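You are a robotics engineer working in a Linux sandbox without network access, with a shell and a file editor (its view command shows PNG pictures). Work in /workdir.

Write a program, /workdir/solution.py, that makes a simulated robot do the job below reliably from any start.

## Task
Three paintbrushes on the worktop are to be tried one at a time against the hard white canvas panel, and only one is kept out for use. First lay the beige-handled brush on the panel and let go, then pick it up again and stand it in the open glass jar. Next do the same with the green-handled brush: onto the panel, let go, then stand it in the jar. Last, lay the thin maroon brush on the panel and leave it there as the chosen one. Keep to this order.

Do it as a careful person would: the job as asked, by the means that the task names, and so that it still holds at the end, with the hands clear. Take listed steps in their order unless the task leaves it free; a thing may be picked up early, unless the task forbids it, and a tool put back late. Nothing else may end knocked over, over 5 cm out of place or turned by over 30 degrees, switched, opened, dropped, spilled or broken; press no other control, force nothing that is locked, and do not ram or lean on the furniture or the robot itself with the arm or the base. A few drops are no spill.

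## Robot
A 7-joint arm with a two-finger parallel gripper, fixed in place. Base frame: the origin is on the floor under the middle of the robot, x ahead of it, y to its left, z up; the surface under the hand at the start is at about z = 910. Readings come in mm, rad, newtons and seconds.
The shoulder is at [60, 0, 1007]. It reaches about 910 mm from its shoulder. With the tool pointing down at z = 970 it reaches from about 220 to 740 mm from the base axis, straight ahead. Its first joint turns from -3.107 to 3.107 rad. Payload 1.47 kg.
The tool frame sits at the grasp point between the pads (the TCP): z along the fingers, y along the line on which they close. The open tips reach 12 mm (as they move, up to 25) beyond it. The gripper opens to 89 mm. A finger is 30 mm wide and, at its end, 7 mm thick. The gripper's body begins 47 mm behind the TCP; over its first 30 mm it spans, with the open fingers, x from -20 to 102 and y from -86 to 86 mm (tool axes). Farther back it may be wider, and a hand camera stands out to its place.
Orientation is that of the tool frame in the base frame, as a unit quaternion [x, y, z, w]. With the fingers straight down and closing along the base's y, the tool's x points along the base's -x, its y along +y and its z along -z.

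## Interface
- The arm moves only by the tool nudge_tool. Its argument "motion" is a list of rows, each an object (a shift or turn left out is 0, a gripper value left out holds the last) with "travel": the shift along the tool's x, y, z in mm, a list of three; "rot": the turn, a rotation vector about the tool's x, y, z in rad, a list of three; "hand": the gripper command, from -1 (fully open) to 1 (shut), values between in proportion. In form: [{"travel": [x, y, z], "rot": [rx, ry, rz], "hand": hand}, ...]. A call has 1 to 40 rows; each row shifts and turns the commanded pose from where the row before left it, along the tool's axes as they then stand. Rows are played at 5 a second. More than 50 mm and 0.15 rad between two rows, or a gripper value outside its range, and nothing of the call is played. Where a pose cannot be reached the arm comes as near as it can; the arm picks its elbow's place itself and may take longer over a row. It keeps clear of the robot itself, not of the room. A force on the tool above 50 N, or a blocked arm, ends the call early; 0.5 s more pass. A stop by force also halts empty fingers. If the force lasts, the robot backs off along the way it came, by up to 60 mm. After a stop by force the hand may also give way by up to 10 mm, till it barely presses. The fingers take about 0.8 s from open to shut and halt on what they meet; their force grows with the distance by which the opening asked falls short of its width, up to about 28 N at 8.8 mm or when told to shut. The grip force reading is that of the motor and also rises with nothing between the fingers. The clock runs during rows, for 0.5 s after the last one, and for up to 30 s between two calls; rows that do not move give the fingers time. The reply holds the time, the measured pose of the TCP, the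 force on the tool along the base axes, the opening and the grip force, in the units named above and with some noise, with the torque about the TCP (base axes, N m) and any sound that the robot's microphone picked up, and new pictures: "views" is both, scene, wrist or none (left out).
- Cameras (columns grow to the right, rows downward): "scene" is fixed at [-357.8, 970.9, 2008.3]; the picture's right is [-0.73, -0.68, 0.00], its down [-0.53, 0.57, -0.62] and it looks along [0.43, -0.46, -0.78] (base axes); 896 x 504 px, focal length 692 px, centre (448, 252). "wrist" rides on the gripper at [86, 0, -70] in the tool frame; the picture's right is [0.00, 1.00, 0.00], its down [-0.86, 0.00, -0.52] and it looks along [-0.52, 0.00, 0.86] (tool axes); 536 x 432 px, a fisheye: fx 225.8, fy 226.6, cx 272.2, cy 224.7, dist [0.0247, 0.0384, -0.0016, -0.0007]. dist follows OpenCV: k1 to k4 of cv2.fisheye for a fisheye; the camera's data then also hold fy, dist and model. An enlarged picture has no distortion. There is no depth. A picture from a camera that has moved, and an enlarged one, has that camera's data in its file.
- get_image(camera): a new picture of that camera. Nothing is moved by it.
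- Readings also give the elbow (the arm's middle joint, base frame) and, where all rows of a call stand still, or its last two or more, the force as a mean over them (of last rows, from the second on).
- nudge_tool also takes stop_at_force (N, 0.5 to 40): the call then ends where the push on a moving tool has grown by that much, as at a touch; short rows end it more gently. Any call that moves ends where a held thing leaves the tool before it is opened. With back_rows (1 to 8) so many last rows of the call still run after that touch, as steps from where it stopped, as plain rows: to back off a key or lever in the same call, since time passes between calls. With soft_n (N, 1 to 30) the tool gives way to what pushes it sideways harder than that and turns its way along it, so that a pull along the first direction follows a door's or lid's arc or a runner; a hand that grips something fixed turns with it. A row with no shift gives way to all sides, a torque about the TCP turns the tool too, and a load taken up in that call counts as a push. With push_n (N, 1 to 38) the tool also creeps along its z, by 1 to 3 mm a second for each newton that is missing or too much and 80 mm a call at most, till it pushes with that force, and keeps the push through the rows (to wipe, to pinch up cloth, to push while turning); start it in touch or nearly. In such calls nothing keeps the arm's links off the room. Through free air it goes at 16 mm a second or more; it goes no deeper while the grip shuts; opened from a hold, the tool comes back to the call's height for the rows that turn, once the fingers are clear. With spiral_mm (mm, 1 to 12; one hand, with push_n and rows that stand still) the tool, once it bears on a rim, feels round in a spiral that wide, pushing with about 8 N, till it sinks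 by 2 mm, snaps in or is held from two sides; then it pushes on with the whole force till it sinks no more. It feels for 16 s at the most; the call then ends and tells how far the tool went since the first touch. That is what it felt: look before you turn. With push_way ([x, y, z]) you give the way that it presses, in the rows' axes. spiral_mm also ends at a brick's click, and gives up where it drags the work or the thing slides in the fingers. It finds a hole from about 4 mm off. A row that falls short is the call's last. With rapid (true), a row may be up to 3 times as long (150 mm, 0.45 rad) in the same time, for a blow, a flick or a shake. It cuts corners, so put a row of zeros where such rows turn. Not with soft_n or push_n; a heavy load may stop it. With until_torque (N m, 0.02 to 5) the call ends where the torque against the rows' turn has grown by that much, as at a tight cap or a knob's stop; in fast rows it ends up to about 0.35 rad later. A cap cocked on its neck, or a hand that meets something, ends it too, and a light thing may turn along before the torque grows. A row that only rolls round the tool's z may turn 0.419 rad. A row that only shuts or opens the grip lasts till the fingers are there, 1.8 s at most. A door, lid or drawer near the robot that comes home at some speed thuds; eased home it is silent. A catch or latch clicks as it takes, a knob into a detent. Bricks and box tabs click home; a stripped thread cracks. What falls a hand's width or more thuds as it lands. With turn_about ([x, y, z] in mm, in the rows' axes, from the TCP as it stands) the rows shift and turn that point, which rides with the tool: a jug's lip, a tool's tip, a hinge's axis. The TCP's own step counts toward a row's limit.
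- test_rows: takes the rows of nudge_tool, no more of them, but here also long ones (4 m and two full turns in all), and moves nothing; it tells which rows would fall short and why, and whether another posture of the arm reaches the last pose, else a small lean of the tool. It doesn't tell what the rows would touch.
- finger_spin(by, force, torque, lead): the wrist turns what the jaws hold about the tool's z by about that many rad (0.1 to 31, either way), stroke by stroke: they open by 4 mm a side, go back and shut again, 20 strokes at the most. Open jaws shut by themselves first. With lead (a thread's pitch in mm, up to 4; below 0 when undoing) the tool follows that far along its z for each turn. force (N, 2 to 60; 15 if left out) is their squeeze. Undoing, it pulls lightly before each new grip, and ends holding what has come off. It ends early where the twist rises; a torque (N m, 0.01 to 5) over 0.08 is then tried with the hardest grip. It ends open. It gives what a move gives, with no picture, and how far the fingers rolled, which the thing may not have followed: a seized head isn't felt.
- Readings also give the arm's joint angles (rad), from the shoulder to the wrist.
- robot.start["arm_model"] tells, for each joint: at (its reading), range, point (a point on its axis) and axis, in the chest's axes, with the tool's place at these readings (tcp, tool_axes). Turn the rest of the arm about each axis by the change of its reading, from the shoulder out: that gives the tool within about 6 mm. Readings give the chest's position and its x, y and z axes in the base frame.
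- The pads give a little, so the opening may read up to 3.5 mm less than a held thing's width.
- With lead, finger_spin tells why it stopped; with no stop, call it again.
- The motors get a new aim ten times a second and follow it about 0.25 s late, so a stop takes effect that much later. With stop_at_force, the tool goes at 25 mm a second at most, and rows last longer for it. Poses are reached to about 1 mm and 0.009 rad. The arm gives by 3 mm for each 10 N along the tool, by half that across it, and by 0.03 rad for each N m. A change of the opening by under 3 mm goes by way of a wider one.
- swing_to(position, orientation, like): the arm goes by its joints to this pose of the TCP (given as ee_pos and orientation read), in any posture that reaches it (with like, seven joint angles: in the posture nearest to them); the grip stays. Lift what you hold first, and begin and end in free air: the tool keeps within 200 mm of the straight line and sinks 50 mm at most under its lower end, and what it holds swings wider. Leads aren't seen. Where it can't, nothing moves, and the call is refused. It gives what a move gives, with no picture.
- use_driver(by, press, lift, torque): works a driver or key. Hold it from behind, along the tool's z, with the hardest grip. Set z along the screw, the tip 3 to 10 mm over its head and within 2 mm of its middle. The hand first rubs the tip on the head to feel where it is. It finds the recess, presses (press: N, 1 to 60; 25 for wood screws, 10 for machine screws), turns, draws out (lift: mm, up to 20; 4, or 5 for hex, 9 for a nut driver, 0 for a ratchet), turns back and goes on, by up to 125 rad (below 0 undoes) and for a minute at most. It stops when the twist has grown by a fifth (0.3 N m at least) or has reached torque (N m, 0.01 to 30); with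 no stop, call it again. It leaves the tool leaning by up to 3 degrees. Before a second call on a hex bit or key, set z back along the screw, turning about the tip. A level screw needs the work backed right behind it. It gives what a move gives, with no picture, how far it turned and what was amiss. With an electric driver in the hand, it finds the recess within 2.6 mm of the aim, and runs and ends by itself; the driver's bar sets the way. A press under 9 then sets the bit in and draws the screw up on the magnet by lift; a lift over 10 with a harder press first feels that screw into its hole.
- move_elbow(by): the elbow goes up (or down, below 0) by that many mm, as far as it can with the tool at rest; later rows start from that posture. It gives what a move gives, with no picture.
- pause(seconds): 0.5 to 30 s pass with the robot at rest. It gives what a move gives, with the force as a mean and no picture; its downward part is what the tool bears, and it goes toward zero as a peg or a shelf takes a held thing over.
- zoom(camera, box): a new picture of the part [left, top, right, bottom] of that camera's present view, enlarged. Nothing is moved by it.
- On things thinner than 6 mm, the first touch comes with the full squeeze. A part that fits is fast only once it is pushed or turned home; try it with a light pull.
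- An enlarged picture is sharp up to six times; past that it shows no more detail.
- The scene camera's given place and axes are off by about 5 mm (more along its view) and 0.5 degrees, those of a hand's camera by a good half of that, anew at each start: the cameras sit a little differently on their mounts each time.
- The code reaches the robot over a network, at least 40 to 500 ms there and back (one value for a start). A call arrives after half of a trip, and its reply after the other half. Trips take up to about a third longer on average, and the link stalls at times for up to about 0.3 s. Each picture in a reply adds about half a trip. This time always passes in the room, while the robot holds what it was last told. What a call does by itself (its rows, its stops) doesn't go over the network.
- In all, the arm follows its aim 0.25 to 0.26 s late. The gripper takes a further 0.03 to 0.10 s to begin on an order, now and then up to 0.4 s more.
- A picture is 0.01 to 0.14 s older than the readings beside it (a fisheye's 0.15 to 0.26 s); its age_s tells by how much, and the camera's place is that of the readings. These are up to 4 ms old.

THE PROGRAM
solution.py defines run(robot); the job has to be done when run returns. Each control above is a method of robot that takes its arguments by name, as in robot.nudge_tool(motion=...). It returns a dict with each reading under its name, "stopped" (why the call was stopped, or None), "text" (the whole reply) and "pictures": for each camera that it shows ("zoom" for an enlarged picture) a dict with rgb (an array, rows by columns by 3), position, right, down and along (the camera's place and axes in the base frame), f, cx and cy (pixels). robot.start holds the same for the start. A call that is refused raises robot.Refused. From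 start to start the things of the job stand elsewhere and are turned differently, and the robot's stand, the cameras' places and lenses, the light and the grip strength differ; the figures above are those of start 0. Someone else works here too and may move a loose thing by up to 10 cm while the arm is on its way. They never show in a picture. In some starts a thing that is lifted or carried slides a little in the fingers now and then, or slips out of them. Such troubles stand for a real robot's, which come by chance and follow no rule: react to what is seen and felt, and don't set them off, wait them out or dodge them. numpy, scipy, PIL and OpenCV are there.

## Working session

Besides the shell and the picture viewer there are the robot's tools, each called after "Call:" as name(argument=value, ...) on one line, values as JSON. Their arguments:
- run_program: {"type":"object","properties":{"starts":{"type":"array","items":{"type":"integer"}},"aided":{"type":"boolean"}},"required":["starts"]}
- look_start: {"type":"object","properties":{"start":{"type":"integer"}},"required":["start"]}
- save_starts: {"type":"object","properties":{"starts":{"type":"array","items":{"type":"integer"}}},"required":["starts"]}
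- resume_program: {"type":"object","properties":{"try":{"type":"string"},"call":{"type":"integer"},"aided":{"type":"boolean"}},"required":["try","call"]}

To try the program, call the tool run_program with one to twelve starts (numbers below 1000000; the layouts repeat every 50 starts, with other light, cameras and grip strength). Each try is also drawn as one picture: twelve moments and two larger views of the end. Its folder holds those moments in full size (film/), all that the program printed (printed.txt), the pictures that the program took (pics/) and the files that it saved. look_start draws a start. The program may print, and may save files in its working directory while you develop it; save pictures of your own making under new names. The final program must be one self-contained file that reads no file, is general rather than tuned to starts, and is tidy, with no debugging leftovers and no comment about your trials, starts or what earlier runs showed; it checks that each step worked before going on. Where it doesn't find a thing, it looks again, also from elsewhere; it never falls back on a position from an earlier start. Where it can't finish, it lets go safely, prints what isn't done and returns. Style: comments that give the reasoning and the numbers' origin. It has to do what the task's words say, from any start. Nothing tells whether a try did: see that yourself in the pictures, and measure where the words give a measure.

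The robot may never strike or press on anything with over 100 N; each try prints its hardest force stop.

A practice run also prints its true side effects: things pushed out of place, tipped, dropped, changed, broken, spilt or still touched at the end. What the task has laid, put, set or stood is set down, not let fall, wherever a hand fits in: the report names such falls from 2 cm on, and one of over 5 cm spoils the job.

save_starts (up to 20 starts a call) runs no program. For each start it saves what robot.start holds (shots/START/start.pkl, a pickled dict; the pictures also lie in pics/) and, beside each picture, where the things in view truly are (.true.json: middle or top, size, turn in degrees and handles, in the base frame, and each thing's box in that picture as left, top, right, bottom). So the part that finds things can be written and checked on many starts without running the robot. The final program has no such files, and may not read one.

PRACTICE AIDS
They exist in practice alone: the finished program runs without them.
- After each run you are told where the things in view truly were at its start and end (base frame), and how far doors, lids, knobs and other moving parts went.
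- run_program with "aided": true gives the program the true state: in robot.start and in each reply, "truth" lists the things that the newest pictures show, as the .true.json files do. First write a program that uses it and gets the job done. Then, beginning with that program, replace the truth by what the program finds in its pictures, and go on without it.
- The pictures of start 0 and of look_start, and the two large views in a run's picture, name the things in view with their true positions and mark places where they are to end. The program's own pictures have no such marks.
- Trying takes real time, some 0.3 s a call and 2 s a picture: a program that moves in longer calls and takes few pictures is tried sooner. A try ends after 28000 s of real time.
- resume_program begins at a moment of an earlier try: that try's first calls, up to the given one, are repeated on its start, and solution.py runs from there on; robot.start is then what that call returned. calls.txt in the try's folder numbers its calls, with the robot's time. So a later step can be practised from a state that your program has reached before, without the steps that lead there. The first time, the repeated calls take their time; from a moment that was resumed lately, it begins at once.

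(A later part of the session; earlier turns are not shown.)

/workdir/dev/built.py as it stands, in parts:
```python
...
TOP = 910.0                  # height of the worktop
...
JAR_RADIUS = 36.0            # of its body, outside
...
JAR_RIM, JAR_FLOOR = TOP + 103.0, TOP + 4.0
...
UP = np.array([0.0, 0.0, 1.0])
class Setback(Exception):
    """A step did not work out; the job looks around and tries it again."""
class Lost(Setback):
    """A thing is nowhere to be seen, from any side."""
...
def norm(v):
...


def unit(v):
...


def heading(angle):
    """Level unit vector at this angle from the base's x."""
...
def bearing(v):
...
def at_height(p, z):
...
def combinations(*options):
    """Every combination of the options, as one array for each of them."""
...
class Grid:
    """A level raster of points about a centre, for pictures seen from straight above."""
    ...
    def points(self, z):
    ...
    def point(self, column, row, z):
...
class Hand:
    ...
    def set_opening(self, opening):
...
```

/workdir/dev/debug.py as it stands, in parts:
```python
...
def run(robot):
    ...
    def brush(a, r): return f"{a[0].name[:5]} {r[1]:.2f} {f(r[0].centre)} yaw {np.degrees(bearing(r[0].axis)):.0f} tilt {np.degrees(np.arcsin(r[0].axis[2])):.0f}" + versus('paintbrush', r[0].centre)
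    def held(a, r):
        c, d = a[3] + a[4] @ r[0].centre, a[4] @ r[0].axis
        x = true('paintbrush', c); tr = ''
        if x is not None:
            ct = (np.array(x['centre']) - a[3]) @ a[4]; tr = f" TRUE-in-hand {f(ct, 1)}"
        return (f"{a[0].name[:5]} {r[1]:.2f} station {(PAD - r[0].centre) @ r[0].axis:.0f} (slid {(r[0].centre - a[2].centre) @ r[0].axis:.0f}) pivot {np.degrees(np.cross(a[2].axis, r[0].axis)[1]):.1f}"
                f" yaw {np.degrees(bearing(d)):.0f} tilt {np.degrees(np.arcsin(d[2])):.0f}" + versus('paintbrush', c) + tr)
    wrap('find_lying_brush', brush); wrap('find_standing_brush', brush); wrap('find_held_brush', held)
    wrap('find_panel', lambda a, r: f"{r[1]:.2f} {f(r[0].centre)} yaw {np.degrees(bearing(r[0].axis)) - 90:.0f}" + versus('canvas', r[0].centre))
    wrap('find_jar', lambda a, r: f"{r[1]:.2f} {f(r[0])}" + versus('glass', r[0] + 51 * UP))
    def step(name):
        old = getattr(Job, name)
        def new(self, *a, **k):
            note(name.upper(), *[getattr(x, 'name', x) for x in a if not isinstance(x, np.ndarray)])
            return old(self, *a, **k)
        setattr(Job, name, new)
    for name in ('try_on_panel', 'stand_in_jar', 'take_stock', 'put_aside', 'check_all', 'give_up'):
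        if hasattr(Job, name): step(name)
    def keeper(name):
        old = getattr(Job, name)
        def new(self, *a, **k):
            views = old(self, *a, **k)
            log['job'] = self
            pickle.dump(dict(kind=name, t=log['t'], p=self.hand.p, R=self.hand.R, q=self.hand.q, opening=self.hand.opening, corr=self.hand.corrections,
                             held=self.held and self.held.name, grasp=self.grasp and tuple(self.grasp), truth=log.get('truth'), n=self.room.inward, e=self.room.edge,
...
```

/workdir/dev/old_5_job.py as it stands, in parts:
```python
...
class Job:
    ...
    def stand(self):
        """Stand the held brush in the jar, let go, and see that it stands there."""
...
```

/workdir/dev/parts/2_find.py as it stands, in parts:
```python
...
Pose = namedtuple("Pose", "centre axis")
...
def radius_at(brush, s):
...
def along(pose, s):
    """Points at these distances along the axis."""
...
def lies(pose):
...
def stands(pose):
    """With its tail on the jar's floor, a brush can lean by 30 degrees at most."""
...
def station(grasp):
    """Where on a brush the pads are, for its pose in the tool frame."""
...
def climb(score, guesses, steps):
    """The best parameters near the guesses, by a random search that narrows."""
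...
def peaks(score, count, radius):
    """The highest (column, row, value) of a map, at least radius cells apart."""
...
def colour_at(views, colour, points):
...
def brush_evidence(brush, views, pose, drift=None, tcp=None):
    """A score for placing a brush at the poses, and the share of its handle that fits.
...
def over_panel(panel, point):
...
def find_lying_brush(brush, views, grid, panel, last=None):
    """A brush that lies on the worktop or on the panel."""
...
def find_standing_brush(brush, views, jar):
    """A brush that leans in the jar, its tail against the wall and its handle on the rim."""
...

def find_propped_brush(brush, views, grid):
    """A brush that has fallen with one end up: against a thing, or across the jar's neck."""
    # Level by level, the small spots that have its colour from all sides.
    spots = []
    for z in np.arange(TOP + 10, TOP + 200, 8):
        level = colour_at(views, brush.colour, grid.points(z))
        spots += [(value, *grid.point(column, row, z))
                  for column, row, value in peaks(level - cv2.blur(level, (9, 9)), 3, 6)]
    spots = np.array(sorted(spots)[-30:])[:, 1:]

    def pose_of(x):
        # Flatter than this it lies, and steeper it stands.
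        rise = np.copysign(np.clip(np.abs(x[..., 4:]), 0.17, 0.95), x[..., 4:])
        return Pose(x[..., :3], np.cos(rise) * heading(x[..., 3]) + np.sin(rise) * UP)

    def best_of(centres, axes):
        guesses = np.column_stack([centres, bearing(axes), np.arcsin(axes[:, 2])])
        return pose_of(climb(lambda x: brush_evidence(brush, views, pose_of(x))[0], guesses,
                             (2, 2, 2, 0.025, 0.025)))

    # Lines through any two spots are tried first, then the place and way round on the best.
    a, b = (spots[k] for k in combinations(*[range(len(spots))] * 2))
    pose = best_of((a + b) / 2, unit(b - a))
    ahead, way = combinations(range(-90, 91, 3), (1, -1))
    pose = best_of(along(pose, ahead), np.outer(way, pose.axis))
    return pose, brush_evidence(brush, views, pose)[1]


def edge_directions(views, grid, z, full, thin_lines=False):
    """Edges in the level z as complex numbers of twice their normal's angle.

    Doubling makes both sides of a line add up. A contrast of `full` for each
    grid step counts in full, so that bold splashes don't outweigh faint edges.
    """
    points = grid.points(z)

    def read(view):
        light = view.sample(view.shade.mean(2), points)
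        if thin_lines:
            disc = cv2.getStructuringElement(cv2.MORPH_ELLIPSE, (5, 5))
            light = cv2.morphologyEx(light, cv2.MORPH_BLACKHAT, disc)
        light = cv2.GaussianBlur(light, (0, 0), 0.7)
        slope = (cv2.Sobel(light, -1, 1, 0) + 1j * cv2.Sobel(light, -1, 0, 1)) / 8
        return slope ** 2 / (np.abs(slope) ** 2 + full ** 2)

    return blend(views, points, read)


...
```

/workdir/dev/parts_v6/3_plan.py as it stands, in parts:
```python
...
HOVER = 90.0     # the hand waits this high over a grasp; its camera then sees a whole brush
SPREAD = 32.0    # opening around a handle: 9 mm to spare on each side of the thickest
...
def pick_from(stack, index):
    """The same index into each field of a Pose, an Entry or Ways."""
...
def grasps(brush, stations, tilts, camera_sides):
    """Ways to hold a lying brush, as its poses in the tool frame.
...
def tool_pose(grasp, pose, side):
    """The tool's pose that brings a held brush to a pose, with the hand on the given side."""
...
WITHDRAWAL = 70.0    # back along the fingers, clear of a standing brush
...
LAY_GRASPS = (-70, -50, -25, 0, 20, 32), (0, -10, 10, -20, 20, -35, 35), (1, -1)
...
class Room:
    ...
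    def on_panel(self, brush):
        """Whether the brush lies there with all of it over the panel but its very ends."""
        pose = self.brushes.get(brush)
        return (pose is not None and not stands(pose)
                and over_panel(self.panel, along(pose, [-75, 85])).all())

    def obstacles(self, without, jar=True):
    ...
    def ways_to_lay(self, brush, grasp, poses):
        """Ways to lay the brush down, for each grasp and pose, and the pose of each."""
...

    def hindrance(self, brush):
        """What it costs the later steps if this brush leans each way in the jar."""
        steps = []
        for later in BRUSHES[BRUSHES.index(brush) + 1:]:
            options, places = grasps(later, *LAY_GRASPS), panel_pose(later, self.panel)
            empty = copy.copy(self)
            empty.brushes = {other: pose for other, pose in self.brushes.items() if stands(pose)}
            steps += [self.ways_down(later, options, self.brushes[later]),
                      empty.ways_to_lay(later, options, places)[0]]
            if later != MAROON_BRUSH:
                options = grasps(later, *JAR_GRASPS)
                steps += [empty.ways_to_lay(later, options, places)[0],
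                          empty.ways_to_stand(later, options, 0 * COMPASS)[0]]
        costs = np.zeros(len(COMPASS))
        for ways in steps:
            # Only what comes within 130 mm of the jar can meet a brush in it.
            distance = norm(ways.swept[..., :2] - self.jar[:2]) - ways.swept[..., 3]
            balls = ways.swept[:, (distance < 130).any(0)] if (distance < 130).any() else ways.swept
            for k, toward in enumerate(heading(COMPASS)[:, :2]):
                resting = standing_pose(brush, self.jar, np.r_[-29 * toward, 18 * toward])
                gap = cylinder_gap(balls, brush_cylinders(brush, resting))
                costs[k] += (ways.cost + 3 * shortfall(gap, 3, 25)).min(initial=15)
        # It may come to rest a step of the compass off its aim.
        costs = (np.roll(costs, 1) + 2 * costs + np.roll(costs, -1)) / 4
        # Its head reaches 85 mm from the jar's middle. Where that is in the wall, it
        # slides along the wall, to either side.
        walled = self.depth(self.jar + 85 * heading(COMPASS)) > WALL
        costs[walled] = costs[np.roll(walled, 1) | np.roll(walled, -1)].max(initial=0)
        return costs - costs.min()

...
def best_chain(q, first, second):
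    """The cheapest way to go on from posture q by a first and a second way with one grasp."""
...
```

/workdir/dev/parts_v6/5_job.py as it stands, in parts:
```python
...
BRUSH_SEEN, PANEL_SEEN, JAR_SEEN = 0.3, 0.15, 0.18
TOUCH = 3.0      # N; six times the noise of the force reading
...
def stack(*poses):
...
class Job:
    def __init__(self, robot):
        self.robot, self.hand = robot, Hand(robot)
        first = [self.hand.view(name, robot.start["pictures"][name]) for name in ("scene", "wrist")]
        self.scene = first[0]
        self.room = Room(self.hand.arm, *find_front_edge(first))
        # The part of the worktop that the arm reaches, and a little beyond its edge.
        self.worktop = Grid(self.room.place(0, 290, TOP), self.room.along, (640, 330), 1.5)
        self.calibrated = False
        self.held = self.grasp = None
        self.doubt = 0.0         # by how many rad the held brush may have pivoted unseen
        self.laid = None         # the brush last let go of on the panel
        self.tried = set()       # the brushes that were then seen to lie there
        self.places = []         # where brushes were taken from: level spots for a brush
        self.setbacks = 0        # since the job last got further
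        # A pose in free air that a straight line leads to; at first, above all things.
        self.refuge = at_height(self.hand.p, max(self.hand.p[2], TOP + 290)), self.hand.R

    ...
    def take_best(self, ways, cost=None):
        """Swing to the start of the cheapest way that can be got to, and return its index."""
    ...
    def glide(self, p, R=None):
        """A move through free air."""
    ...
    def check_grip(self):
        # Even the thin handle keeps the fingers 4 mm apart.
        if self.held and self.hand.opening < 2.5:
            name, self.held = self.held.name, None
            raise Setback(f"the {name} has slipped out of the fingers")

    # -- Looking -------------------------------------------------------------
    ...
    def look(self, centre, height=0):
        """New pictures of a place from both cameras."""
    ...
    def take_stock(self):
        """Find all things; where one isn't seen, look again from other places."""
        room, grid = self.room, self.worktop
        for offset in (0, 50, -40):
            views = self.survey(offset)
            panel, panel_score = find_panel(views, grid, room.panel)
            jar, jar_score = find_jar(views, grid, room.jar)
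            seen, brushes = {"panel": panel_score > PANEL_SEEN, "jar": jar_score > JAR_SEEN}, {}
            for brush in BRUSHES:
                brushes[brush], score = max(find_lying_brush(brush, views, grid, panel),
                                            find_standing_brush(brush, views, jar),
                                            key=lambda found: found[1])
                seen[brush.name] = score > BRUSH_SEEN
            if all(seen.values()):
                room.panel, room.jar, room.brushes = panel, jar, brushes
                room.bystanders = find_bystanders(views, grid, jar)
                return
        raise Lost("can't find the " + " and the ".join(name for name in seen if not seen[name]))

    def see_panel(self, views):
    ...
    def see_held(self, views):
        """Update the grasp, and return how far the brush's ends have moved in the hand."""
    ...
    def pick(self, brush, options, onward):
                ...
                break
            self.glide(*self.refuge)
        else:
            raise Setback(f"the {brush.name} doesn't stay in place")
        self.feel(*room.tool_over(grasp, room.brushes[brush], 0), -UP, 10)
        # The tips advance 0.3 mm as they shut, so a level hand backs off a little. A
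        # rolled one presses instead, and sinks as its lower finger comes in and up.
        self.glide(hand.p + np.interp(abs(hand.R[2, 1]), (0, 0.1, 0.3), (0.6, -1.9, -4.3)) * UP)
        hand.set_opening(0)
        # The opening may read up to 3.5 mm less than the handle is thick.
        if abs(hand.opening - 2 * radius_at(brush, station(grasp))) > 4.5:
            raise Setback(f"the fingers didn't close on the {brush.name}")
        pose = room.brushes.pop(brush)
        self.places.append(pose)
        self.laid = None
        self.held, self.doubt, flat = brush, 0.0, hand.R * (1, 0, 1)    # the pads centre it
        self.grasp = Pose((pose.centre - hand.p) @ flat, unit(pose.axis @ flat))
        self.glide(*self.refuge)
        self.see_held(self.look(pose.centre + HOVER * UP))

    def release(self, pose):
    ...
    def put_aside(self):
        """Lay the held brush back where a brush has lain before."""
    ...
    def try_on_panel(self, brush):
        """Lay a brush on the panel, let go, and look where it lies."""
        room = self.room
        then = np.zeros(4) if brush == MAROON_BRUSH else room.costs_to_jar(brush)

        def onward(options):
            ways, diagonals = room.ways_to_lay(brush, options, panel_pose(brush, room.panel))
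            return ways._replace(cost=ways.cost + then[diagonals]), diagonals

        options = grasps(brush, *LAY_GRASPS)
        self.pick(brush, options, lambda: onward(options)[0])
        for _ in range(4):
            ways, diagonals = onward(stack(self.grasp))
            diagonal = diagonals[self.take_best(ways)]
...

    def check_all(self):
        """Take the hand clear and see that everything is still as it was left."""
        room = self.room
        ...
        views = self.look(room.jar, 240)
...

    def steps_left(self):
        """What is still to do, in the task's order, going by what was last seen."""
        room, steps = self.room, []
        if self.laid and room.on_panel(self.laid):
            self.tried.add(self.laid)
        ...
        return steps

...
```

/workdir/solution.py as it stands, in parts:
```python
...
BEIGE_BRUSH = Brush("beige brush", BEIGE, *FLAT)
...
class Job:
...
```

View /workdir/dev/m.png

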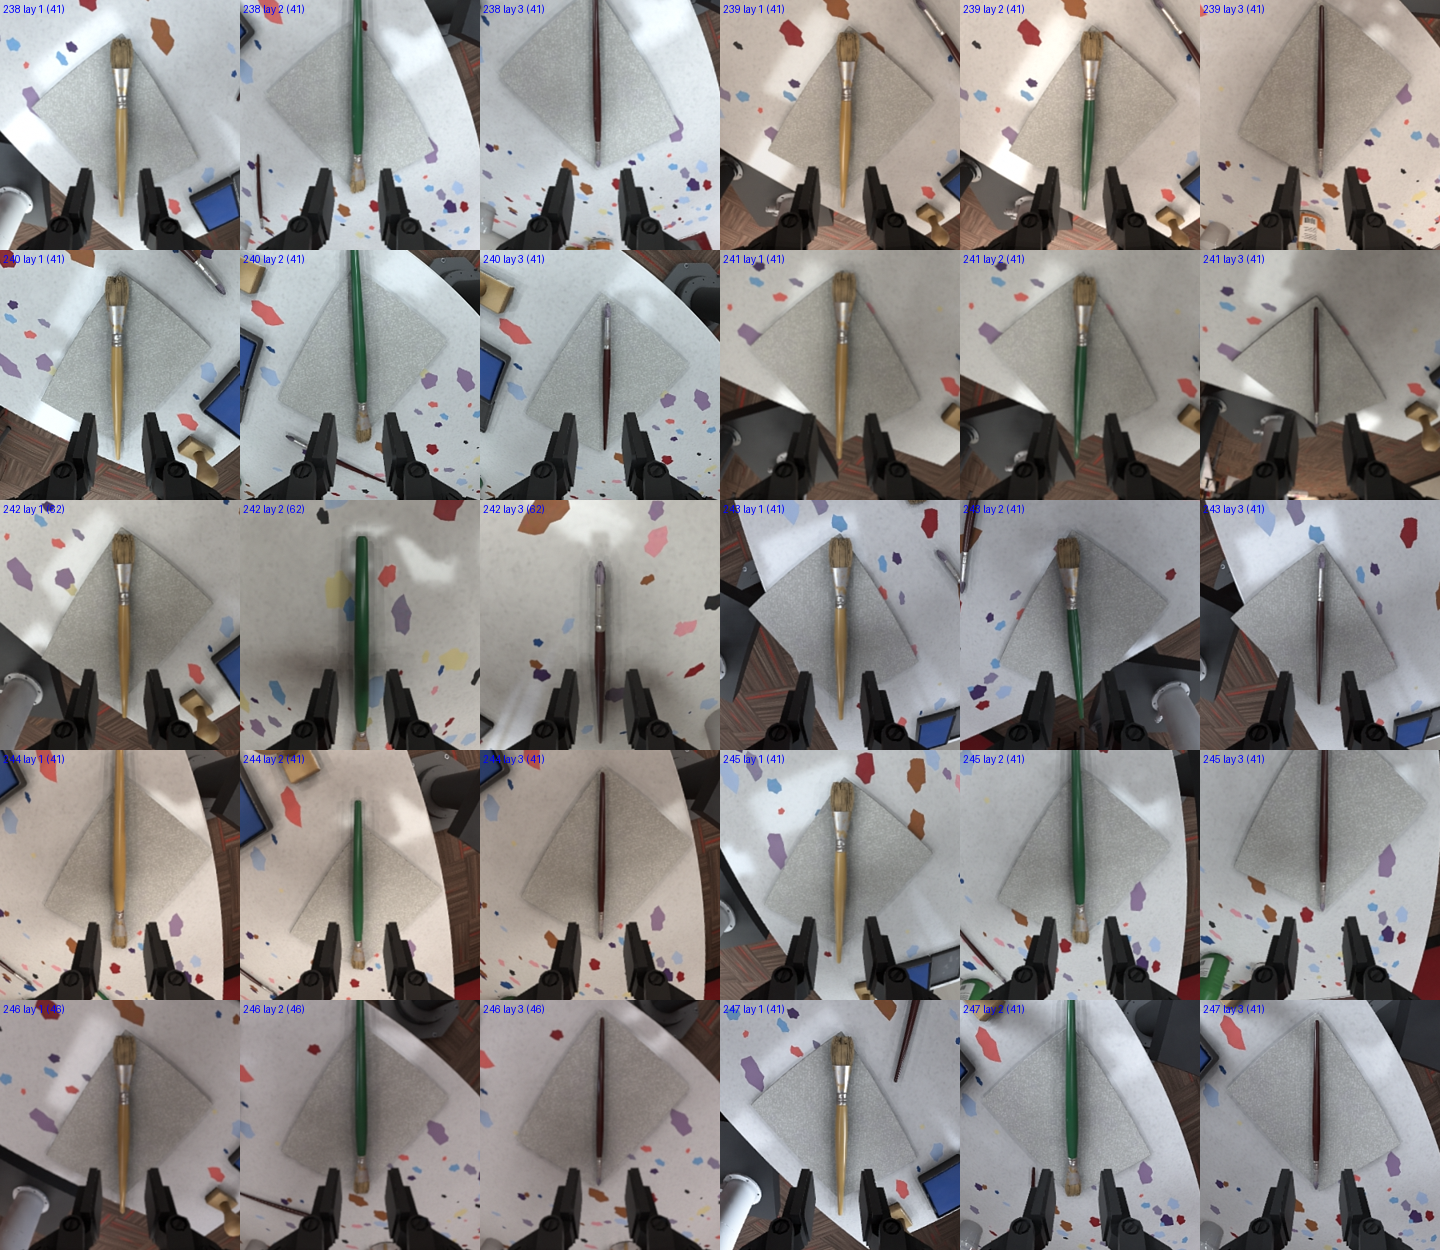

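View /workdir/dev/m1.png

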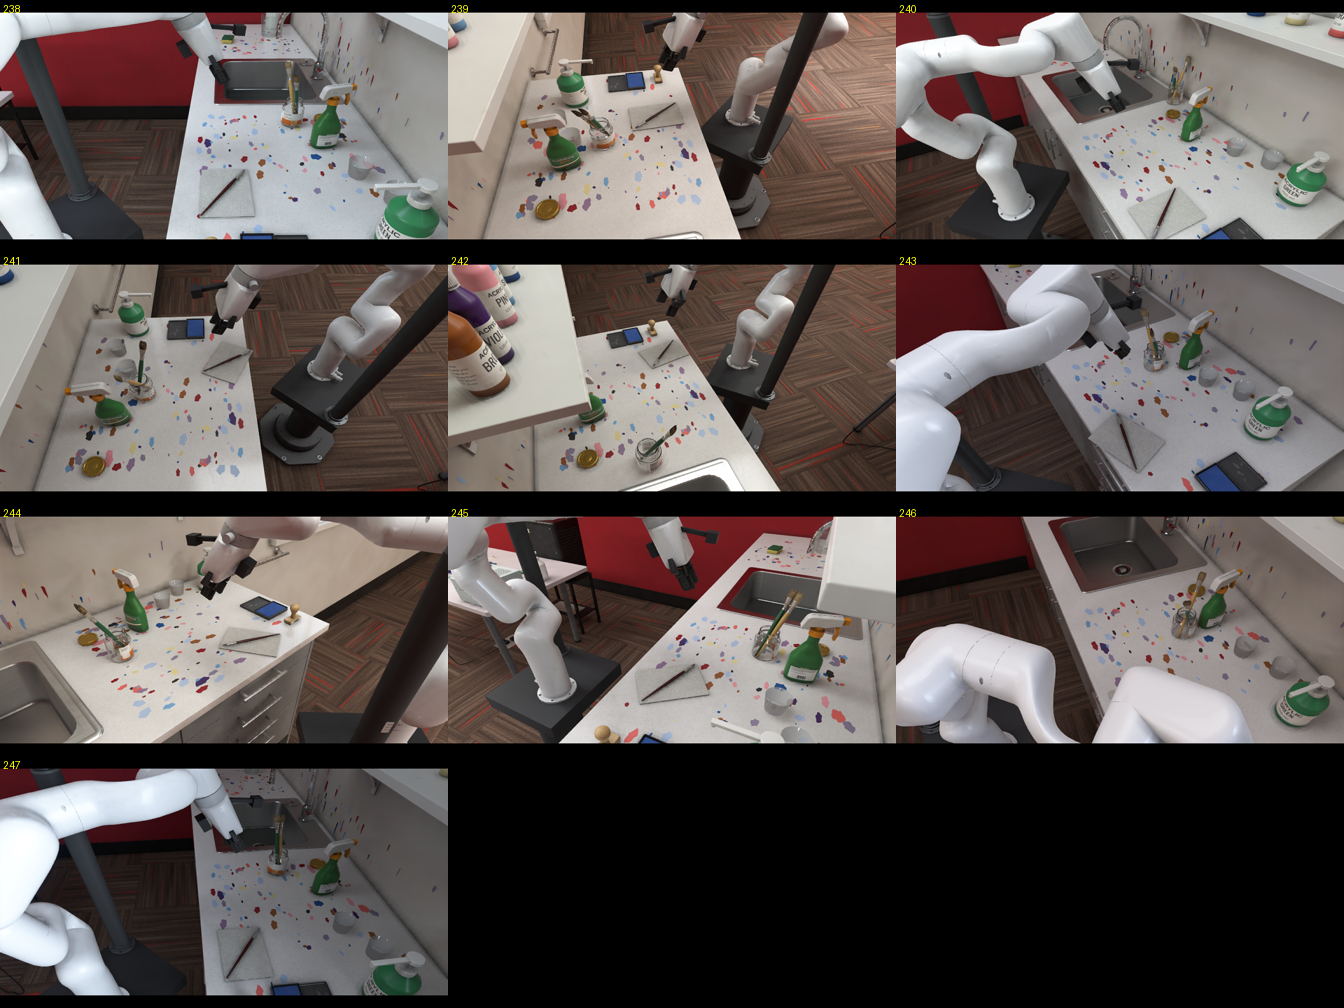

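```bash
cd /workdir/runs; grep -l "slipped" */printed.txt | while read f; do echo "== $f"; grep -v "^ " $f | head -8 | cut -c1-170; done | head -120; echo; sed -n '95,125p' 028_start242/calls.txt | cut -c1-220; cat ../dev/lib.py
```

```text
== 011_start10/printed.txt
345 Setback: the fingers didn't close on the maroon brush
420 Setback: no free way for the arm
489 Setback: no free way for the arm
568 Setback: the maroon brush has slipped out of the fingers
640 Setback: no free way for the arm
708 Setback: no free way for the arm
714 Not done: the maroon brush is still to be laid on the panel
== 014_start101/printed.txt
321 FAULT drop at [ 343.  418. 1062.]
328 Setback: the green brush has slipped out of the fingers
540 Done: two brushes stand in the jar, the maroon one lies on the panel.
== 014_start102/printed.txt
148 FAULT drop at [ 319.  456. 1096.]
153 Setback: the beige brush has slipped out of the fingers
214 Setback: no free way for the arm
271 Setback: no free way for the arm
331 Setback: no free way for the arm
390 Setback: no free way for the arm
446 Setback: no free way for the arm
452 Not done: the beige brush is still to be stood in the jar; the green brush is still to be laid on the panel; the green brush is still to be stood in the jar; the maro
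== 014_start104/printed.txt
222 FAULT drop at [ 417.   98. 1046.]
228 Setback: the green brush has slipped out of the fingers
472 Done: two brushes stand in the jar, the maroon one lies on the panel.
== 014_start106/printed.txt
405 FAULT drop at [ 342.  426. 1043.]
412 Setback: the maroon brush has slipped out of the fingers
541 Done: two brushes stand in the jar, the maroon one lies on the panel.
== 014_start116/printed.txt
281 FAULT drop at [ 687. -281. 1123.]
287 Setback: the green brush has slipped out of the fingers
354 Setback: the green brush isn't in sight
430 Setback: no free way for the arm
496 Setback: no free way for the arm
573 Setback: no free way for the arm
648 Setback: no free way for the arm
655 Not done: the green brush is still to be stood in the jar; the maroon brush is still to be laid on the panel
== 014_start118/printed.txt
229 FAULT drop at [ 282.  330. 1042.]
234 Setback: the green brush has slipped out of the fingers
480 Done: two brushes stand in the jar, the maroon one lies on the panel.
== 015_start105/printed.txt
182 FAULT belief moved brush [-64. -55.   0.]
240 FAULT belief moved jar [-2. 74.  0.]
308 Setback: the green brush has been pushed aside in the fingers
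325 Setback: the green brush has slipped out of the fingers
444 Setback: the green brush has been pushed aside in the fingers
494 FAULT belief moved jar [ 13. -56.   0.]
648 Done: two brushes stand in the jar, the maroon one lies on the panel.
== 028_start242/printed.txt
Setback: the beige brush has slipped out of the fingers
Setback: the beige brush isn't seen in the jar
Setback: can't find the beige brush
Not done: the result couldn't be confirmed

95 156.5 s nudge_tool
96 157.7 s pause
97 159.6 s nudge_tool
98 160.8 s pause
99 161.0 s get_image
100 161.3 s zoom
101 165.3 s swing_to
102 167.6 s swing_to
103 168.8 s pause
104 169.0 s get_image
105 169.3 s zoom
106 169.7 s zoom
107 172.0 s nudge_tool
108 173.2 s pause
109 173.4 s get_image
110 173.7 s zoom
111 174.1 s zoom
112 176.6 s nudge_tool
113 177.8 s pause
114 180.6 s nudge_tool
115 181.8 s pause
116 183.1 s nudge_tool
117 184.3 s pause
118 185.8 s nudge_tool
119 187.0 s pause
120 190.2 s swing_to
121 191.4 s pause
122 192.8 s nudge_tool
123 194.0 s pause
124 194.2 s get_image
125 194.5 s zoom
import sys,glob,pickle,types,time,numpy as np,cv2
sys.path.insert(0,'/workdir/dev')
from mont import mont
from scipy.spatial.transform import Rotation
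src=''.join(open(f).read() for f in sorted(glob.glob('/workdir/dev/parts/*.py')))
import os
open(f'/tmp/built{os.getpid()}','w').write(src);os.replace(f'/tmp/built{os.getpid()}','/workdir/dev/built.py')
import built as S
def mkview(arm,tag,st,pic,corr=None):
    cam='scene' if 'scene' in tag else 'wrist'
    p=np.array(st['ee_pos']);R=Rotation.from_quat(st['orientation']).as_matrix()
    b=S.hand_balls(st['opening'])
    if cam=='wrist': balls=S.place_balls(b[:-3],p,R)
    else: balls=np.vstack([S.place_balls(b,p,R),arm.balls(np.array([st['joint angles']]))[0]])
    v=S.View(cam,pic,np.zeros(6) if corr is None else corr[cam],balls);v.tag=tag
    return v
def survey(path):
    D=pickle.load(open(path,'rb'))
    arm=S.Arm({'arm_model':D['model'],'chest position':[0,0,1007]})
    V=[mkview(arm,t,st,p) for t,st,p,tr in D['views']]
    T=[]
    for t,st,p,tr in D['views']:
        for x in tr or []:
            if not any(x['name']==y['name'] and x.get('centre')==y.get('centre') for y in T): T.append(x)
    return D,arm,V,T
```

```bash
cd /workdir/dev/parts; python - <<'E'
import re
def sub(f,a,b):
    s=open(f).read(); assert s.count(a)==1,(f,a,s.count(a)); open(f,'w').write(s.replace(a,b))

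s=open('2_find.py').read()
i=s.index('def find_propped_brush'); j=s.index('def edge_directions')
s=s[:i]+'''def fit_propped_brush(brush, views, guesses):
    """The best pose near the guesses that is too steep to lie and too flat to stand."""
    def pose_of(x):
        rise = np.copysign(np.clip(np.abs(x[..., 4:]), 0.17, 0.95), x[..., 4:])
        return Pose(x[..., :3], np.cos(rise) * heading(x[..., 3]) + np.sin(rise) * UP)

    start = np.column_stack([guesses.centre, bearing(guesses.axis), np.arcsin(guesses.axis[:, 2])])
    pose = pose_of(climb(lambda x: brush_evidence(brush, views, pose_of(x))[0], start,
                         (2, 2, 2, 0.025, 0.025)))
    return pose, brush_evidence(brush, views, pose)[1]


def find_propped_brush(brush, views, grid):
    """A brush that has fallen with one end up: against a thing, or across the jar's neck."""
    # Level by level, the small spots that have its colour from all sides.
    spots = []
    for z in np.arange(TOP + 10, TOP + 200, 8):
        level = colour_at(views, brush.colour, grid.points(z))
        spots += [(value, *grid.point(column, row, z))
                  for column, row, value in peaks(level - cv2.blur(level, (9, 9)), 3, 6)]
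    spots = np.array(sorted(spots)[-30:])[:, 1:]
    # Lines through any two spots are tried first, then the place and way round on the best.
    a, b = (spots[k] for k in combinations(*[range(len(spots))] * 2))
    line, _ = fit_propped_brush(brush, views, Pose((a + b) / 2, unit(b - a)))
    ahead, way = combinations(range(-90, 91, 3), (1, -1))
    return fit_propped_brush(brush, views, Pose(along(line, ahead), np.outer(way, line.axis)))


'''+s[j:]
open('2_find.py','w').write(s)

sub('3_plan.py','''        return (pose is not None and not stands(pose)
                and over_panel(self.panel, along(pose, [-75, 85])).all())
''','''        return (pose is not None and lies(pose)
                and over_panel(self.panel, along(pose, [-75, 85])).all())
''')
sub('3_plan.py','''    def hindrance(self, brush):
''','''    def drawing(self, brush, grasp, roll):
        """The tool's places, and its one orientation, to take a propped brush and draw it clear."""
        pose = self.brushes[brush]
        rising = pose.axis * np.sign(pose.axis[2])
        low, roll = pose.centre - brush.stations[-1] * rising, np.asarray(roll)[..., None]
        # Out of the jar's neck it has to come lengthwise; off anything else it is lifted.
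        inside = norm((low - self.jar)[:2]) < JAR_RADIUS
        out = inside * max(JAR_RIM - low[2], 0) * rising / rising[2]
        p, R = tool_pose(grasp, pose, np.cos(roll) * UP + np.sin(roll) * unit(np.cross(UP, rising)))
        back = WITHDRAWAL * R[..., 2]
        return np.stack([p - back, p - back / 2, p, p + out, p + out + 40 * UP], -2), R

    def ways_to_draw(self, brush, grasp):
        """Ways to take a propped brush, for each grasp and roll about it, and the roll of each."""
        which, roll = combinations(range(len(grasp.centre)), np.linspace(-1.2, 1.2, 9))
        p, R = self.drawing(brush, pick_from(grasp, which), roll)
        ways = self.ways(brush, p, np.stack([R] * p.shape[1], 1), 0.5 * np.abs(roll))
        return ways._replace(choice=which[ways.choice]), roll[ways.choice]

    def hindrance(self, brush):
''')

sub('5_job.py','''        self.setbacks = 0        # since''','''        self.dropped = {}        # where a brush slipped, until it is in the hand again
        self.setbacks = 0        # since''')
sub('5_job.py','''            name, self.held = self.held.name, None
            raise Setback(f"the {name} has slipped out of the fingers")
''','''            brush, self.held = self.held, None
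            self.dropped[brush] = self.hand.p
            raise Setback(f"the {brush.name} has slipped out of the fingers")
''')
sub('5_job.py','''                brushes[brush], score = max(find_lying_brush(brush, views, grid, panel),
                                            find_standing_brush(brush, views, jar),
                                            key=lambda found: found[1])
                seen[brush.name] = score > BRUSH_SEEN
''','''                found = max(find_lying_brush(brush, views, grid, panel),
                            find_standing_brush(brush, views, jar), key=lambda found: found[1])
                if brush in self.dropped:
                    # It may also have come to rest on something, within its length of the hand.
                    around = Grid(self.dropped[brush], room.along, (260, 260), 3.0)
                    found = max(found, find_propped_brush(brush, views, around),
                                key=lambda found: brush_evidence(brush, views, found[0])[0])
                brushes[brush], seen[brush.name] = found[0], found[1] > BRUSH_SEEN
''')
sub('5_job.py','''                return
        raise Lost(''','''                return
        room.brushes = {brush: pose for brush, pose in room.brushes.items() if seen[brush.name]}
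        raise Lost(''')
sub('5_job.py','''        hand.set_opening(0)
        # The opening may read up to 3.5 mm less than the handle is thick.
        if abs(hand.opening - 2 * radius_at(brush, station(grasp))) > 4.5:
            raise Setback(f"the fingers didn't close on the {brush.name}")
        pose = room.brushes.pop(brush)
        self.places.append(pose)
        self.laid = None
        self.held, self.doubt, flat = brush, 0.0, hand.R * (1, 0, 1)    # the pads centre it
        self.grasp = Pose((pose.centre - hand.p) @ flat, unit(pose.axis @ flat))
        self.glide(*self.refuge)
        self.see_held(self.look(pose.centre + HOVER * UP))
''','''        self.places.append(self.grip(brush, grasp))
        self.glide(*self.refuge)
        self.see_held(self.look(self.places[-1].centre + HOVER * UP))

    def grip(self, brush, grasp):
        """Shut the fingers on a brush, and return the pose that it is taken from."""
        hand = self.hand
        hand.set_opening(0)
        # The opening may read up to 3.5 mm less than the handle is thick.
        if abs(hand.opening - 2 * radius_at(brush, station(grasp))) > 4.5:
            raise Setback(f"the fingers didn't close on the {brush.name}")
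        pose = self.room.brushes.pop(brush)
        self.dropped.pop(brush, None)
        self.laid = None
        self.held, self.doubt, flat = brush, 0.0, hand.R * (1, 0, 1)    # the pads centre it
        self.grasp = Pose((pose.centre - hand.p) @ flat, unit(pose.axis @ flat))
        return pose
''')
sub('5_job.py','''    def check_all(self):
''','''    def lay_flat(self, brush):
        """Take a brush that has fallen with one end up, and put it aside."""
        hand, room = self.hand, self.room
        # No surface tells its height here, so the fingers reach 6 mm farther round it.
        options = grasps(brush, *LAY_GRASPS)
        options = options._replace(centre=options.centre - (0, 0, 6))
        hand.set_opening(SPREAD)
        ways, rolls = room.ways_to_draw(brush, options)
        onward, _ = room.ways_to_lay(brush, options, stack(*self.places))
        best = self.take_best(ways, best_chain(hand.q, ways, onward))
        grasp, pose = pick_from(options, ways.choice[best]), room.brushes[brush]
        views = self.look(at_height(pose.centre, TOP), 240)
        room.brushes[brush], score = fit_propped_brush(brush, views, stack(pose))
        if score < BRUSH_SEEN:
            raise Setback(f"the {brush.name} isn't in sight")
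        (_, before, hold, out, clear), R = room.drawing(brush, grasp, rolls[best])
        self.glide(before, R)
        hand.glide(hold, R, step=3.0, touch=TOUCH)
        self.grip(brush, grasp)
        self.refuge = clear, R
        self.glide(out, R)
        self.glide(clear, R)
        self.see_held(self.look(hand.p))
        self.put_aside()

    def check_all(self):
''')
sub('5_job.py','''        room, steps = self.room, []
        if self.laid''','''        room = self.room
        steps = [(self.lay_flat, brush, "laid flat") for brush, pose in room.brushes.items()
                 if not (lies(pose) or stands(pose))]
        if self.laid''')
E
cd ..; sed -i "s/wrap('find_lying_brush', brush); /wrap('find_lying_brush', brush); wrap('fit_propped_brush', brush); /; s/'check_all', 'give_up')/'check_all', 'give_up', 'lay_flat')/" debug.py; ./build.sh; awk 'length>100' parts/*.py
```

```text
1842 ../solution.py
```

Call:
run_program(starts=[242], aided=true)

```text
start 242: the program ran to its end; ended at 409 s after 273 calls; force stops 0; side effects: none; picture: runs/030_start242/film.png
truly, at the start (base frame, mm): flat paintbrush middle [105.0, 488.0, 917.0], turned 69.0 degrees; small canvas panel middle [342.0, 262.0, 912.0], turned 145.0 degrees; flat paintbrush middle [210.0, 592.0, 917.0], turned 135.0 degrees; short maroon paintbrush middle [486.0, 460.0, 914.0], turned -179.0 degrees; rubber stamp middle [462.0, 144.0, 949.0], turned -45.0 degrees; ink pad middle [550.0, 239.0, 918.0], turned -45.0 degrees; green paint pump head middle [699.0, 438.0, 1095.0], slid to -0.0 (shut 0.0, open 20.0); green paint pump middle [714.0, 453.0, 988.0], turned -45.0 degrees; mixing cup middle [552.0, 615.0, 936.0], turned 135.0 degrees; mixing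 cup middle [663.0, 578.0, 936.0], turned 135.0 degrees
truly, at the end (base frame, mm): flat paintbrush middle [133.0, 759.0, 1024.0], turned 163.0 degrees; small canvas panel middle [344.0, 263.0, 912.0], turned 146.0 degrees; brush jar top [151.0, 746.0, 914.0], turned -40.0 degrees; flat paintbrush middle [132.0, 734.0, 1028.0], turned -163.0 degrees; short maroon paintbrush middle [345.0, 261.0, 918.0], turned 92.0 degrees; water mister middle [405.0, 681.0, 1022.0], turned -125.0 degrees; glass jar middle [151.0, 746.0, 961.0], turned -40.0 degrees
truly, parts that move: green paint pump head slides from 0 (shut) to 20 (open) mm: -0 at the start, -0 to -0 on the way, -0 at the end; water mister trigger turns from 0 (shut) to 20 (open) degrees: -0 at the start, -0 to -0 on the way, -0 at the end; tap spout turns from 0 (shut) to 60 (open) degrees: 0 at the start, 0 to 0 on the way, 0 at the end; tap lever turns from 0 (shut) to 40 (open) degrees: -0 at the start, -0 to -0 on the way, -0 at the end
406 Done: two brushes stand in the jar, the maroon one lies on the panel.
```

```bash
cd /workdir/dev; cat > resume.py <<'E'


# ---- development only: begin just after a slip ----
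_init = Job.__init__
def init(self, robot):
    robot.pause(seconds=1.0)
    pics = {c: robot.get_image(camera=c)['pictures'][c] for c in ('scene', 'wrist')}
    start = dict(robot.start); start['pictures'] = pics
    type(robot).start = start
    _init(self, robot)
    n = heading(np.radians(45.))
    print('edge', self.room.inward, self.room.edge)
    self.tried = {BEIGE_BRUSH}
    self.dropped = {BEIGE_BRUSH: self.hand.p}
    self.places = [Pose(np.array([105., 488, 916.8]), heading(np.radians(69.))), Pose(np.array([343., 248, 920.8]), heading(np.radians(92.)))]
Job.__init__ = init
E
cat parts/*.py debug.py resume.py > ../solution.py; python -m py_compile ../solution.py
```

```text
(no output)
```

Call:
resume_program(try="028_start242", call=119, aided=true)

```text
start 242: the program ran to its end; ended at 464 s after 185 calls; force stops 0; side effects: none; picture: runs/031_start242/film.png
truly, at the start (base frame, mm): flat paintbrush middle [105.0, 488.0, 917.0], turned 69.0 degrees; small canvas panel middle [342.0, 262.0, 912.0], turned 145.0 degrees; flat paintbrush middle [210.0, 592.0, 917.0], turned 135.0 degrees; short maroon paintbrush middle [486.0, 460.0, 914.0], turned -179.0 degrees; rubber stamp middle [462.0, 144.0, 949.0], turned -45.0 degrees; ink pad middle [550.0, 239.0, 918.0], turned -45.0 degrees; green paint pump head middle [699.0, 438.0, 1095.0], slid to -0.0 (shut 0.0, open 20.0); green paint pump middle [714.0, 453.0, 988.0], turned -45.0 degrees; mixing cup middle [552.0, 615.0, 936.0], turned 135.0 degrees; mixing cup middle [663.0, 578.0, 936.0], turned 135.0 degrees
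truly, at the end (base frame, mm): flat paintbrush middle [133.0, 759.0, 1023.0], turned 141.0 degrees; small canvas panel middle [347.0, 262.0, 912.0], turned 146.0 degrees; brush jar top [151.0, 746.0, 914.0], turned -40.0 degrees; flat paintbrush middle [166.0, 730.0, 1025.0], turned -71.0 degrees; short maroon paintbrush middle [350.0, 261.0, 918.0], turned 92.0 degrees; water mister middle [405.0, 681.0, 1022.0], turned -125.0 degrees; glass jar middle [151.0, 746.0, 961.0], turned -40.0 degrees
truly, parts that move: green paint pump head slides from 0 (shut) to 20 (open) mm: -0 at the start, -0 to -0 on the way, -0 at the end; tap lever turns from 0 (shut) to 40 (open) degrees: -0 at the start, -0 to -0 on the way, -0 at the end; tap spout turns from 0 (shut) to 60 (open) degrees: 0 at the start, 0 to 0 on the way, 0 at the end; water mister trigger turns from 0 (shut) to 20 (open) degrees: -0 at the start, -0 to -0 on the way, -0 at the end
194 edge [0.70710678 0.70710678 0.        ] 330.0
462 Done: two brushes stand in the jar, the maroon one lies on the panel.
```

```bash
cd /workdir/runs/031_start242; head -60 log.txt | cut -c1-200; ls film
```

```text
 194.5 PRINT edge [0.70710678 0.70710678 0.        ] 330.0
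 198.7 TAKE_STOCK
 200.7   swing [148 683 1233] [1.3 0.4 0.2 1.1 0.0 1.1 1.4] dq 0.08 
 202.8   swing [139 635 1195] [1.3 0.3 0.2 1.1 -0.2 1.3 0.4]  
 205.4   nudge [138.9 635.1 1195.4] F [-1.3 -0.8 0.8] open 88.4 0.1 
 209.5   swing [158 463 1195] [1.2 -0.3 0.2 1.8 -0.1 1.2 0.4] dq 0.05 
 213.7   swing [372 476 1196] [1.0 0.0 -0.0 1.5 -0.1 1.2 0.2]  
 218.1   swing [362 261 1195] [0.7 -0.5 0.0 2.0 0.0 1.2 0.0]  
 222.6   swing [563 258 1195] [0.5 0.0 -0.0 1.5 0.0 1.2 -0.1]  
 226.7   swing [580 72 1195] [0.3 -0.1 -0.2 1.7 0.1 1.2 -0.3]  
 227.9   look00
 227.9   panel 0.39 [344 260 914] yaw -214 err [1 -2 2] yaw 146 tilt 0
 227.9   jar 0.35 [154 744 910]
 227.9   lying_brush beige 0.01 [401 191 917] yaw -44 tilt 0 err [-85 -269 3] yaw -179 tilt 1
 227.9   standing_brush beige 1.44 [134 759 1022] yaw 142 tilt 65 err [1 -1 -1] yaw 141 tilt 65
 227.9   ropped_brush beige 0.36 [130 762 1030] yaw -44 tilt -54 err [-3 2 7] yaw 141 tilt 65
 227.9   ropped_brush beige 0.36 [130 762 1030] yaw -44 tilt -54 err [-3 2 7] yaw 141 tilt 65
 227.9   lying_brush green 0.88 [211 591 917] yaw 135 tilt 0 err [1 -1 -0] yaw 135 tilt 0
 227.9   standing_brush green 0.00 [136 726 1028] yaw -81 tilt 72 err [3 -34 5] yaw 141 tilt 65
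 227.9   lying_brush maroo 0.89 [486 460 914] yaw -179 tilt 0 err [-0 0 0] yaw -179 tilt 1
 227.9   standing_brush maroo -0.21 [144 732 1013] yaw 82 tilt 81 err [11 -28 -10] yaw 141 tilt 65
 227.9 TRY_ON_PANEL green brush
 261.0   nudge [579.9 71.1 1194.9] F [-0.7 -0.1 -0.6] open 31.5 0.0 
 265.3   swing [195 606 1026] [1.3 0.5 0.0 1.1 -0.0 1.5 -1.0]  
 266.5   look01
 266.5   lying_brush green 0.85 [211 591 917] yaw 135 tilt 0 err [1 -1 -0] yaw 135 tilt 0
 270.6   look02
 270.6   lying_brush green 0.70 [211 592 917] yaw 134 tilt 0 err [1 -0 -0] yaw 135 tilt 0
 279.8   nudge [197.2 607.1 934.8] F [-0.6 -0.6 0.9] open 31.5 0.1 stopped in row 13: TOUCH
 284.4   nudge [197.3 607.4 935.2] F [-0.6 0.3 1.1] open 13.8 22.0 
 288.6   look03
 288.6   held_brush green 0.68 station 21 (slid -0) pivot -0.1 yaw 134 tilt -0 err [0 -1 0] yaw 135 tilt 5 TRUE-in-hand [-20.1 0.4 18.2]
 292.4   swing [344 264 1029] [1.2 -0.3 -0.4 2.2 -0.1 1.3 -0.7]  
 293.6   look04
 293.6   held_brush green 0.48 station 21 (slid -0) pivot 0.0 yaw 92 tilt 0 err [0 -2 1] yaw 92 tilt 5 TRUE-in-hand [-19.6 0.0 18.6]
 293.6   panel 0.41 [344 260 914] yaw -214 err [1 -2 2] yaw 146 tilt 0
 299.0   look05
 299.0   held_brush green 0.49 station 21 (slid -0) pivot 0.0 yaw 91 tilt 0 err [0 -2 1] yaw 91 tilt 5 TRUE-in-hand [-19.7 -0.2 18.1]
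 299.0   panel 0.34 [344 260 914] yaw -215 err [1 -2 2] yaw 146 tilt 0
 308.9   nudge [343.1 266.7 939.0] F [0.8 -0.1 1.4] open 13.8 21.6 stopped in row 12: TOUCH
 311.4   nudge [343.1 266.7 939.0] F [1.0 -1.3 -0.5] open 32.6 0.0 
 315.5   look06
 315.5   panel 0.35 [343 261 914] yaw -214 err [0 -1 2] yaw 146 tilt 0
 315.5   lying_brush green 0.81 [343 246 921] yaw 91 tilt 0 err [-0 -1 -0] yaw 91 tilt 9
 315.5 STAND_IN_JAR green brush
 325.5   nudge [343.5 265.3 1028.4] F [-0.2 -0.3 -0.3] open 32.6 0.0 
 333.7   swing [342 285 1033] [1.7 0.4 -0.8 1.6 -0.2 1.9 2.4] dq 0.07 
 334.9   look07
 334.9   lying_brush green 0.88 [343 246 921] yaw 91 tilt 0 err [0 -1 -0] yaw 91 tilt 9
 339.1   look08
 339.1   lying_brush green 0.86 [343 245 921] yaw 91 tilt 0 err [0 -2 -0] yaw 91 tilt 9
 348.1   nudge [342.3 285.7 942.2] F [-0.2 -0.8 1.1] open 32.6 0.2 stopped in row 12: TOUCH
 352.7   nudge [342.5 284.7 942.5] F [-0.7 0.1 0.5] open 13.0 21.7 
 357.0   look09
 357.0   held_brush green 0.80 station 27 (slid 0) pivot 0.6 yaw 92 tilt -1 err [-0 -1 -1] yaw 92 tilt 9 TRUE-in-hand [11.8 -0.7 42.4]
 361.6   swing [281 504 1128] [1.7 0.2 -0.6 1.5 0.2 1.4 2.2]  
 363.4   swing [188 693 1211] [1.6 0.3 -0.4 1.3 1.0 0.9 2.0] dq 0.12 
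 364.6   look10
 364.6   held_brush green 0.79 station 30 (slid -3) pivot 0.1 yaw -64 tilt 81 err [0 -0 -1] yaw -64 tilt 100 TRUE-in-hand [14.0 -0.1 44.1]
 364.6   jar 0.38 [152 742 910] err [1 -4 0] yaw -40 tilt 0
00_178s.png
01_188s.png
02_205s.png
03_218s.png
04_275s.png
05_292s.png
06_325s.png
07_343s.png
08_382s.png
09_403s.png
10_448s.png
11_464s.png
```

View /workdir/runs/031_start242/film.png

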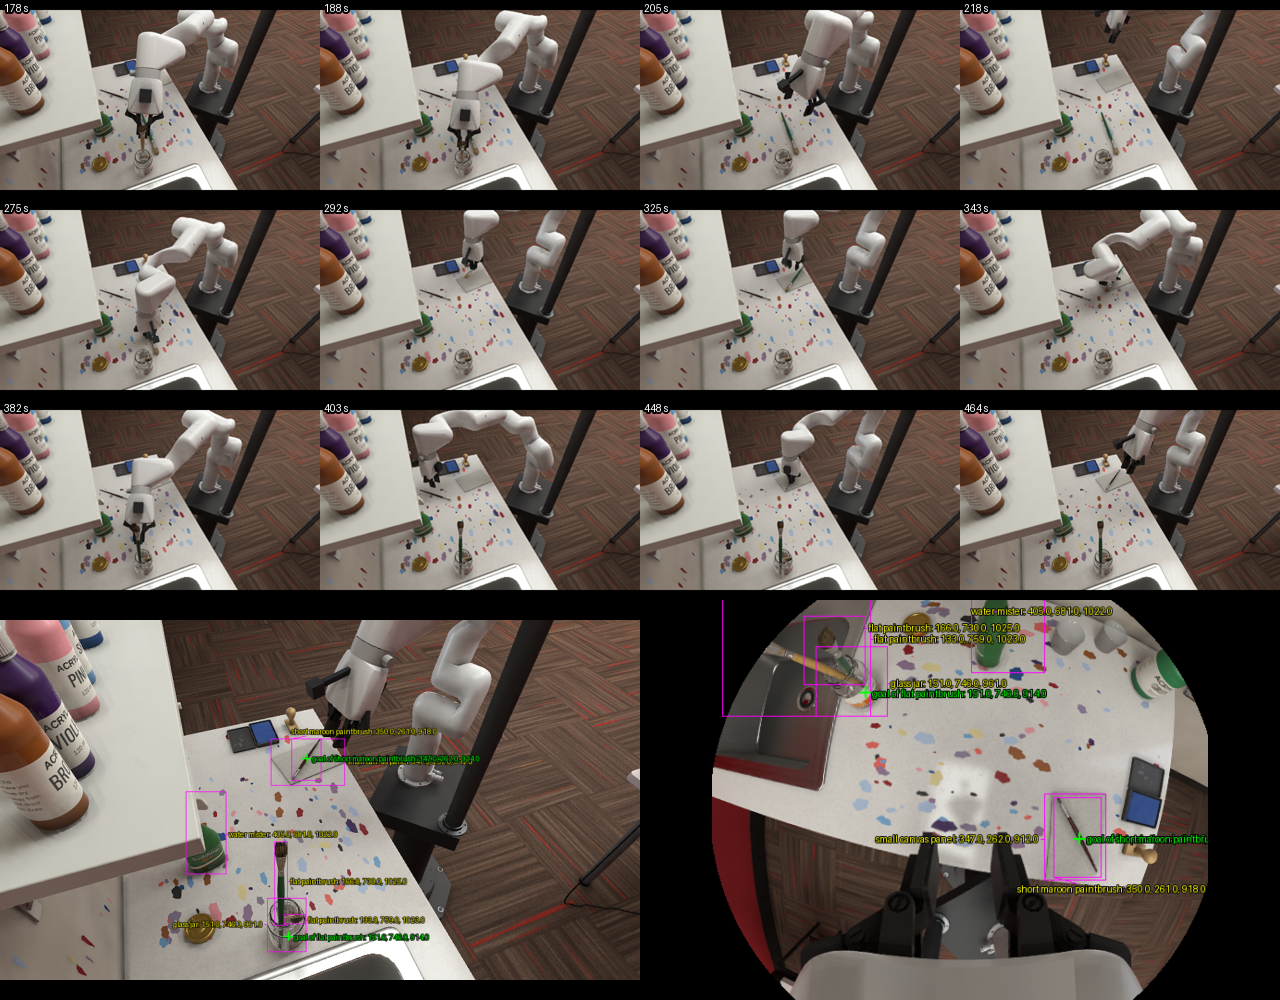

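```bash
cd /workdir/runs; cat 029_start242/printed.txt | cut -c1-400 | head -20; tail -12 029_start242/calls.txt; sed -n '108,124p' 031_start242/calls.txt; cd ../dev; python - <<'E'
s=open('resume.py').read()
s=s.replace("    robot.pause(seconds=1.0)\n","    r = robot.pause(seconds=1.0); print('opening', r['opening'], r['ee_pos'])\n")
open('resume.py','w').write(s)
E
cat parts/*.py debug.py resume.py > ../solution.py; python -m py_compile ../solution.py
```

```text
time_s: 180.6
ee_pos: [141.7, 735.7, 1160.5]
orientation: [0.774, -0.489, -0.314, -0.252]
force: [0.6, -0.6, 0.0]
ft_torque: [0.01, 0.02, -0.03]
opening: 0.0
gripper_force: 16.7
joint angles: [1.276, 0.443, 0.14, 1.25, 0.469, 0.759, 2.279]
elbow: [102.1, 168.0, 1248.0]
joints allow a turn about the tool's z of: [0.873, -5.934]
chest position: [-0.2, -0.2, 1007.0]
chest axes: [[1.0, 0.0, 0.0], [0.0, 1.0, 0.0], [0.0, 0.0, 1.0]]
stopped in row 11: the held thing left the tool; the commanded pose is now the measured one
['stopped', 'text', 'time_s', 'ee_pos', 'orientation', 'force', 'ft_torque', 'opening', 'gripper_force', 'joint angles', 'elbow', "joints allow a turn about the tool's z of", 'chest position', 'chest axes', 'stopped in row 11', 'truth', 'pictures', 'arm_model']
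[{'name': 'flat paintbrush', 'centre': [111.0, 817.0, 1045.0], 'size': [240.0, 22.0, 14.0], 'yaw': 117.0, 'tilt': 62, 'foot_top_z': [986.0, 1104.0]}, {'name': 'flat paintbrush', 'centre': [210.0, 592.0, 917.0], 'size': [240.0, 22.0, 14.0], 'yaw': 135.0, 'tilt': 0, 'foot_top_z': [909.0, 925.0]}, {'name': 'glass jar', 'centre': [153.0, 740.0, 961.0], 'size': [72.0, 72.0, 103.0], 'yaw': -42.0, 'tilt'
105 169.3 s zoom
106 169.7 s zoom
107 172.0 s nudge_tool
108 173.2 s pause
109 173.4 s get_image
110 173.7 s zoom
111 174.1 s zoom
112 176.6 s nudge_tool
113 177.8 s pause
114 180.6 s nudge_tool
115 182.3 s pause
116 182.5 s get_image
108 173.2 s pause
109 173.4 s get_image
110 173.7 s zoom
111 174.1 s zoom
112 176.6 s nudge_tool
113 177.8 s pause
114 186.4 s nudge_tool
115 187.6 s pause
116 188.9 s nudge_tool
117 190.1 s pause
118 191.6 s nudge_tool
119 192.8 s pause
120 194.5 s pause
121 194.7 s get_image
122 195.0 s get_image
123 197.5 s nudge_tool
124 198.7 s pause
```

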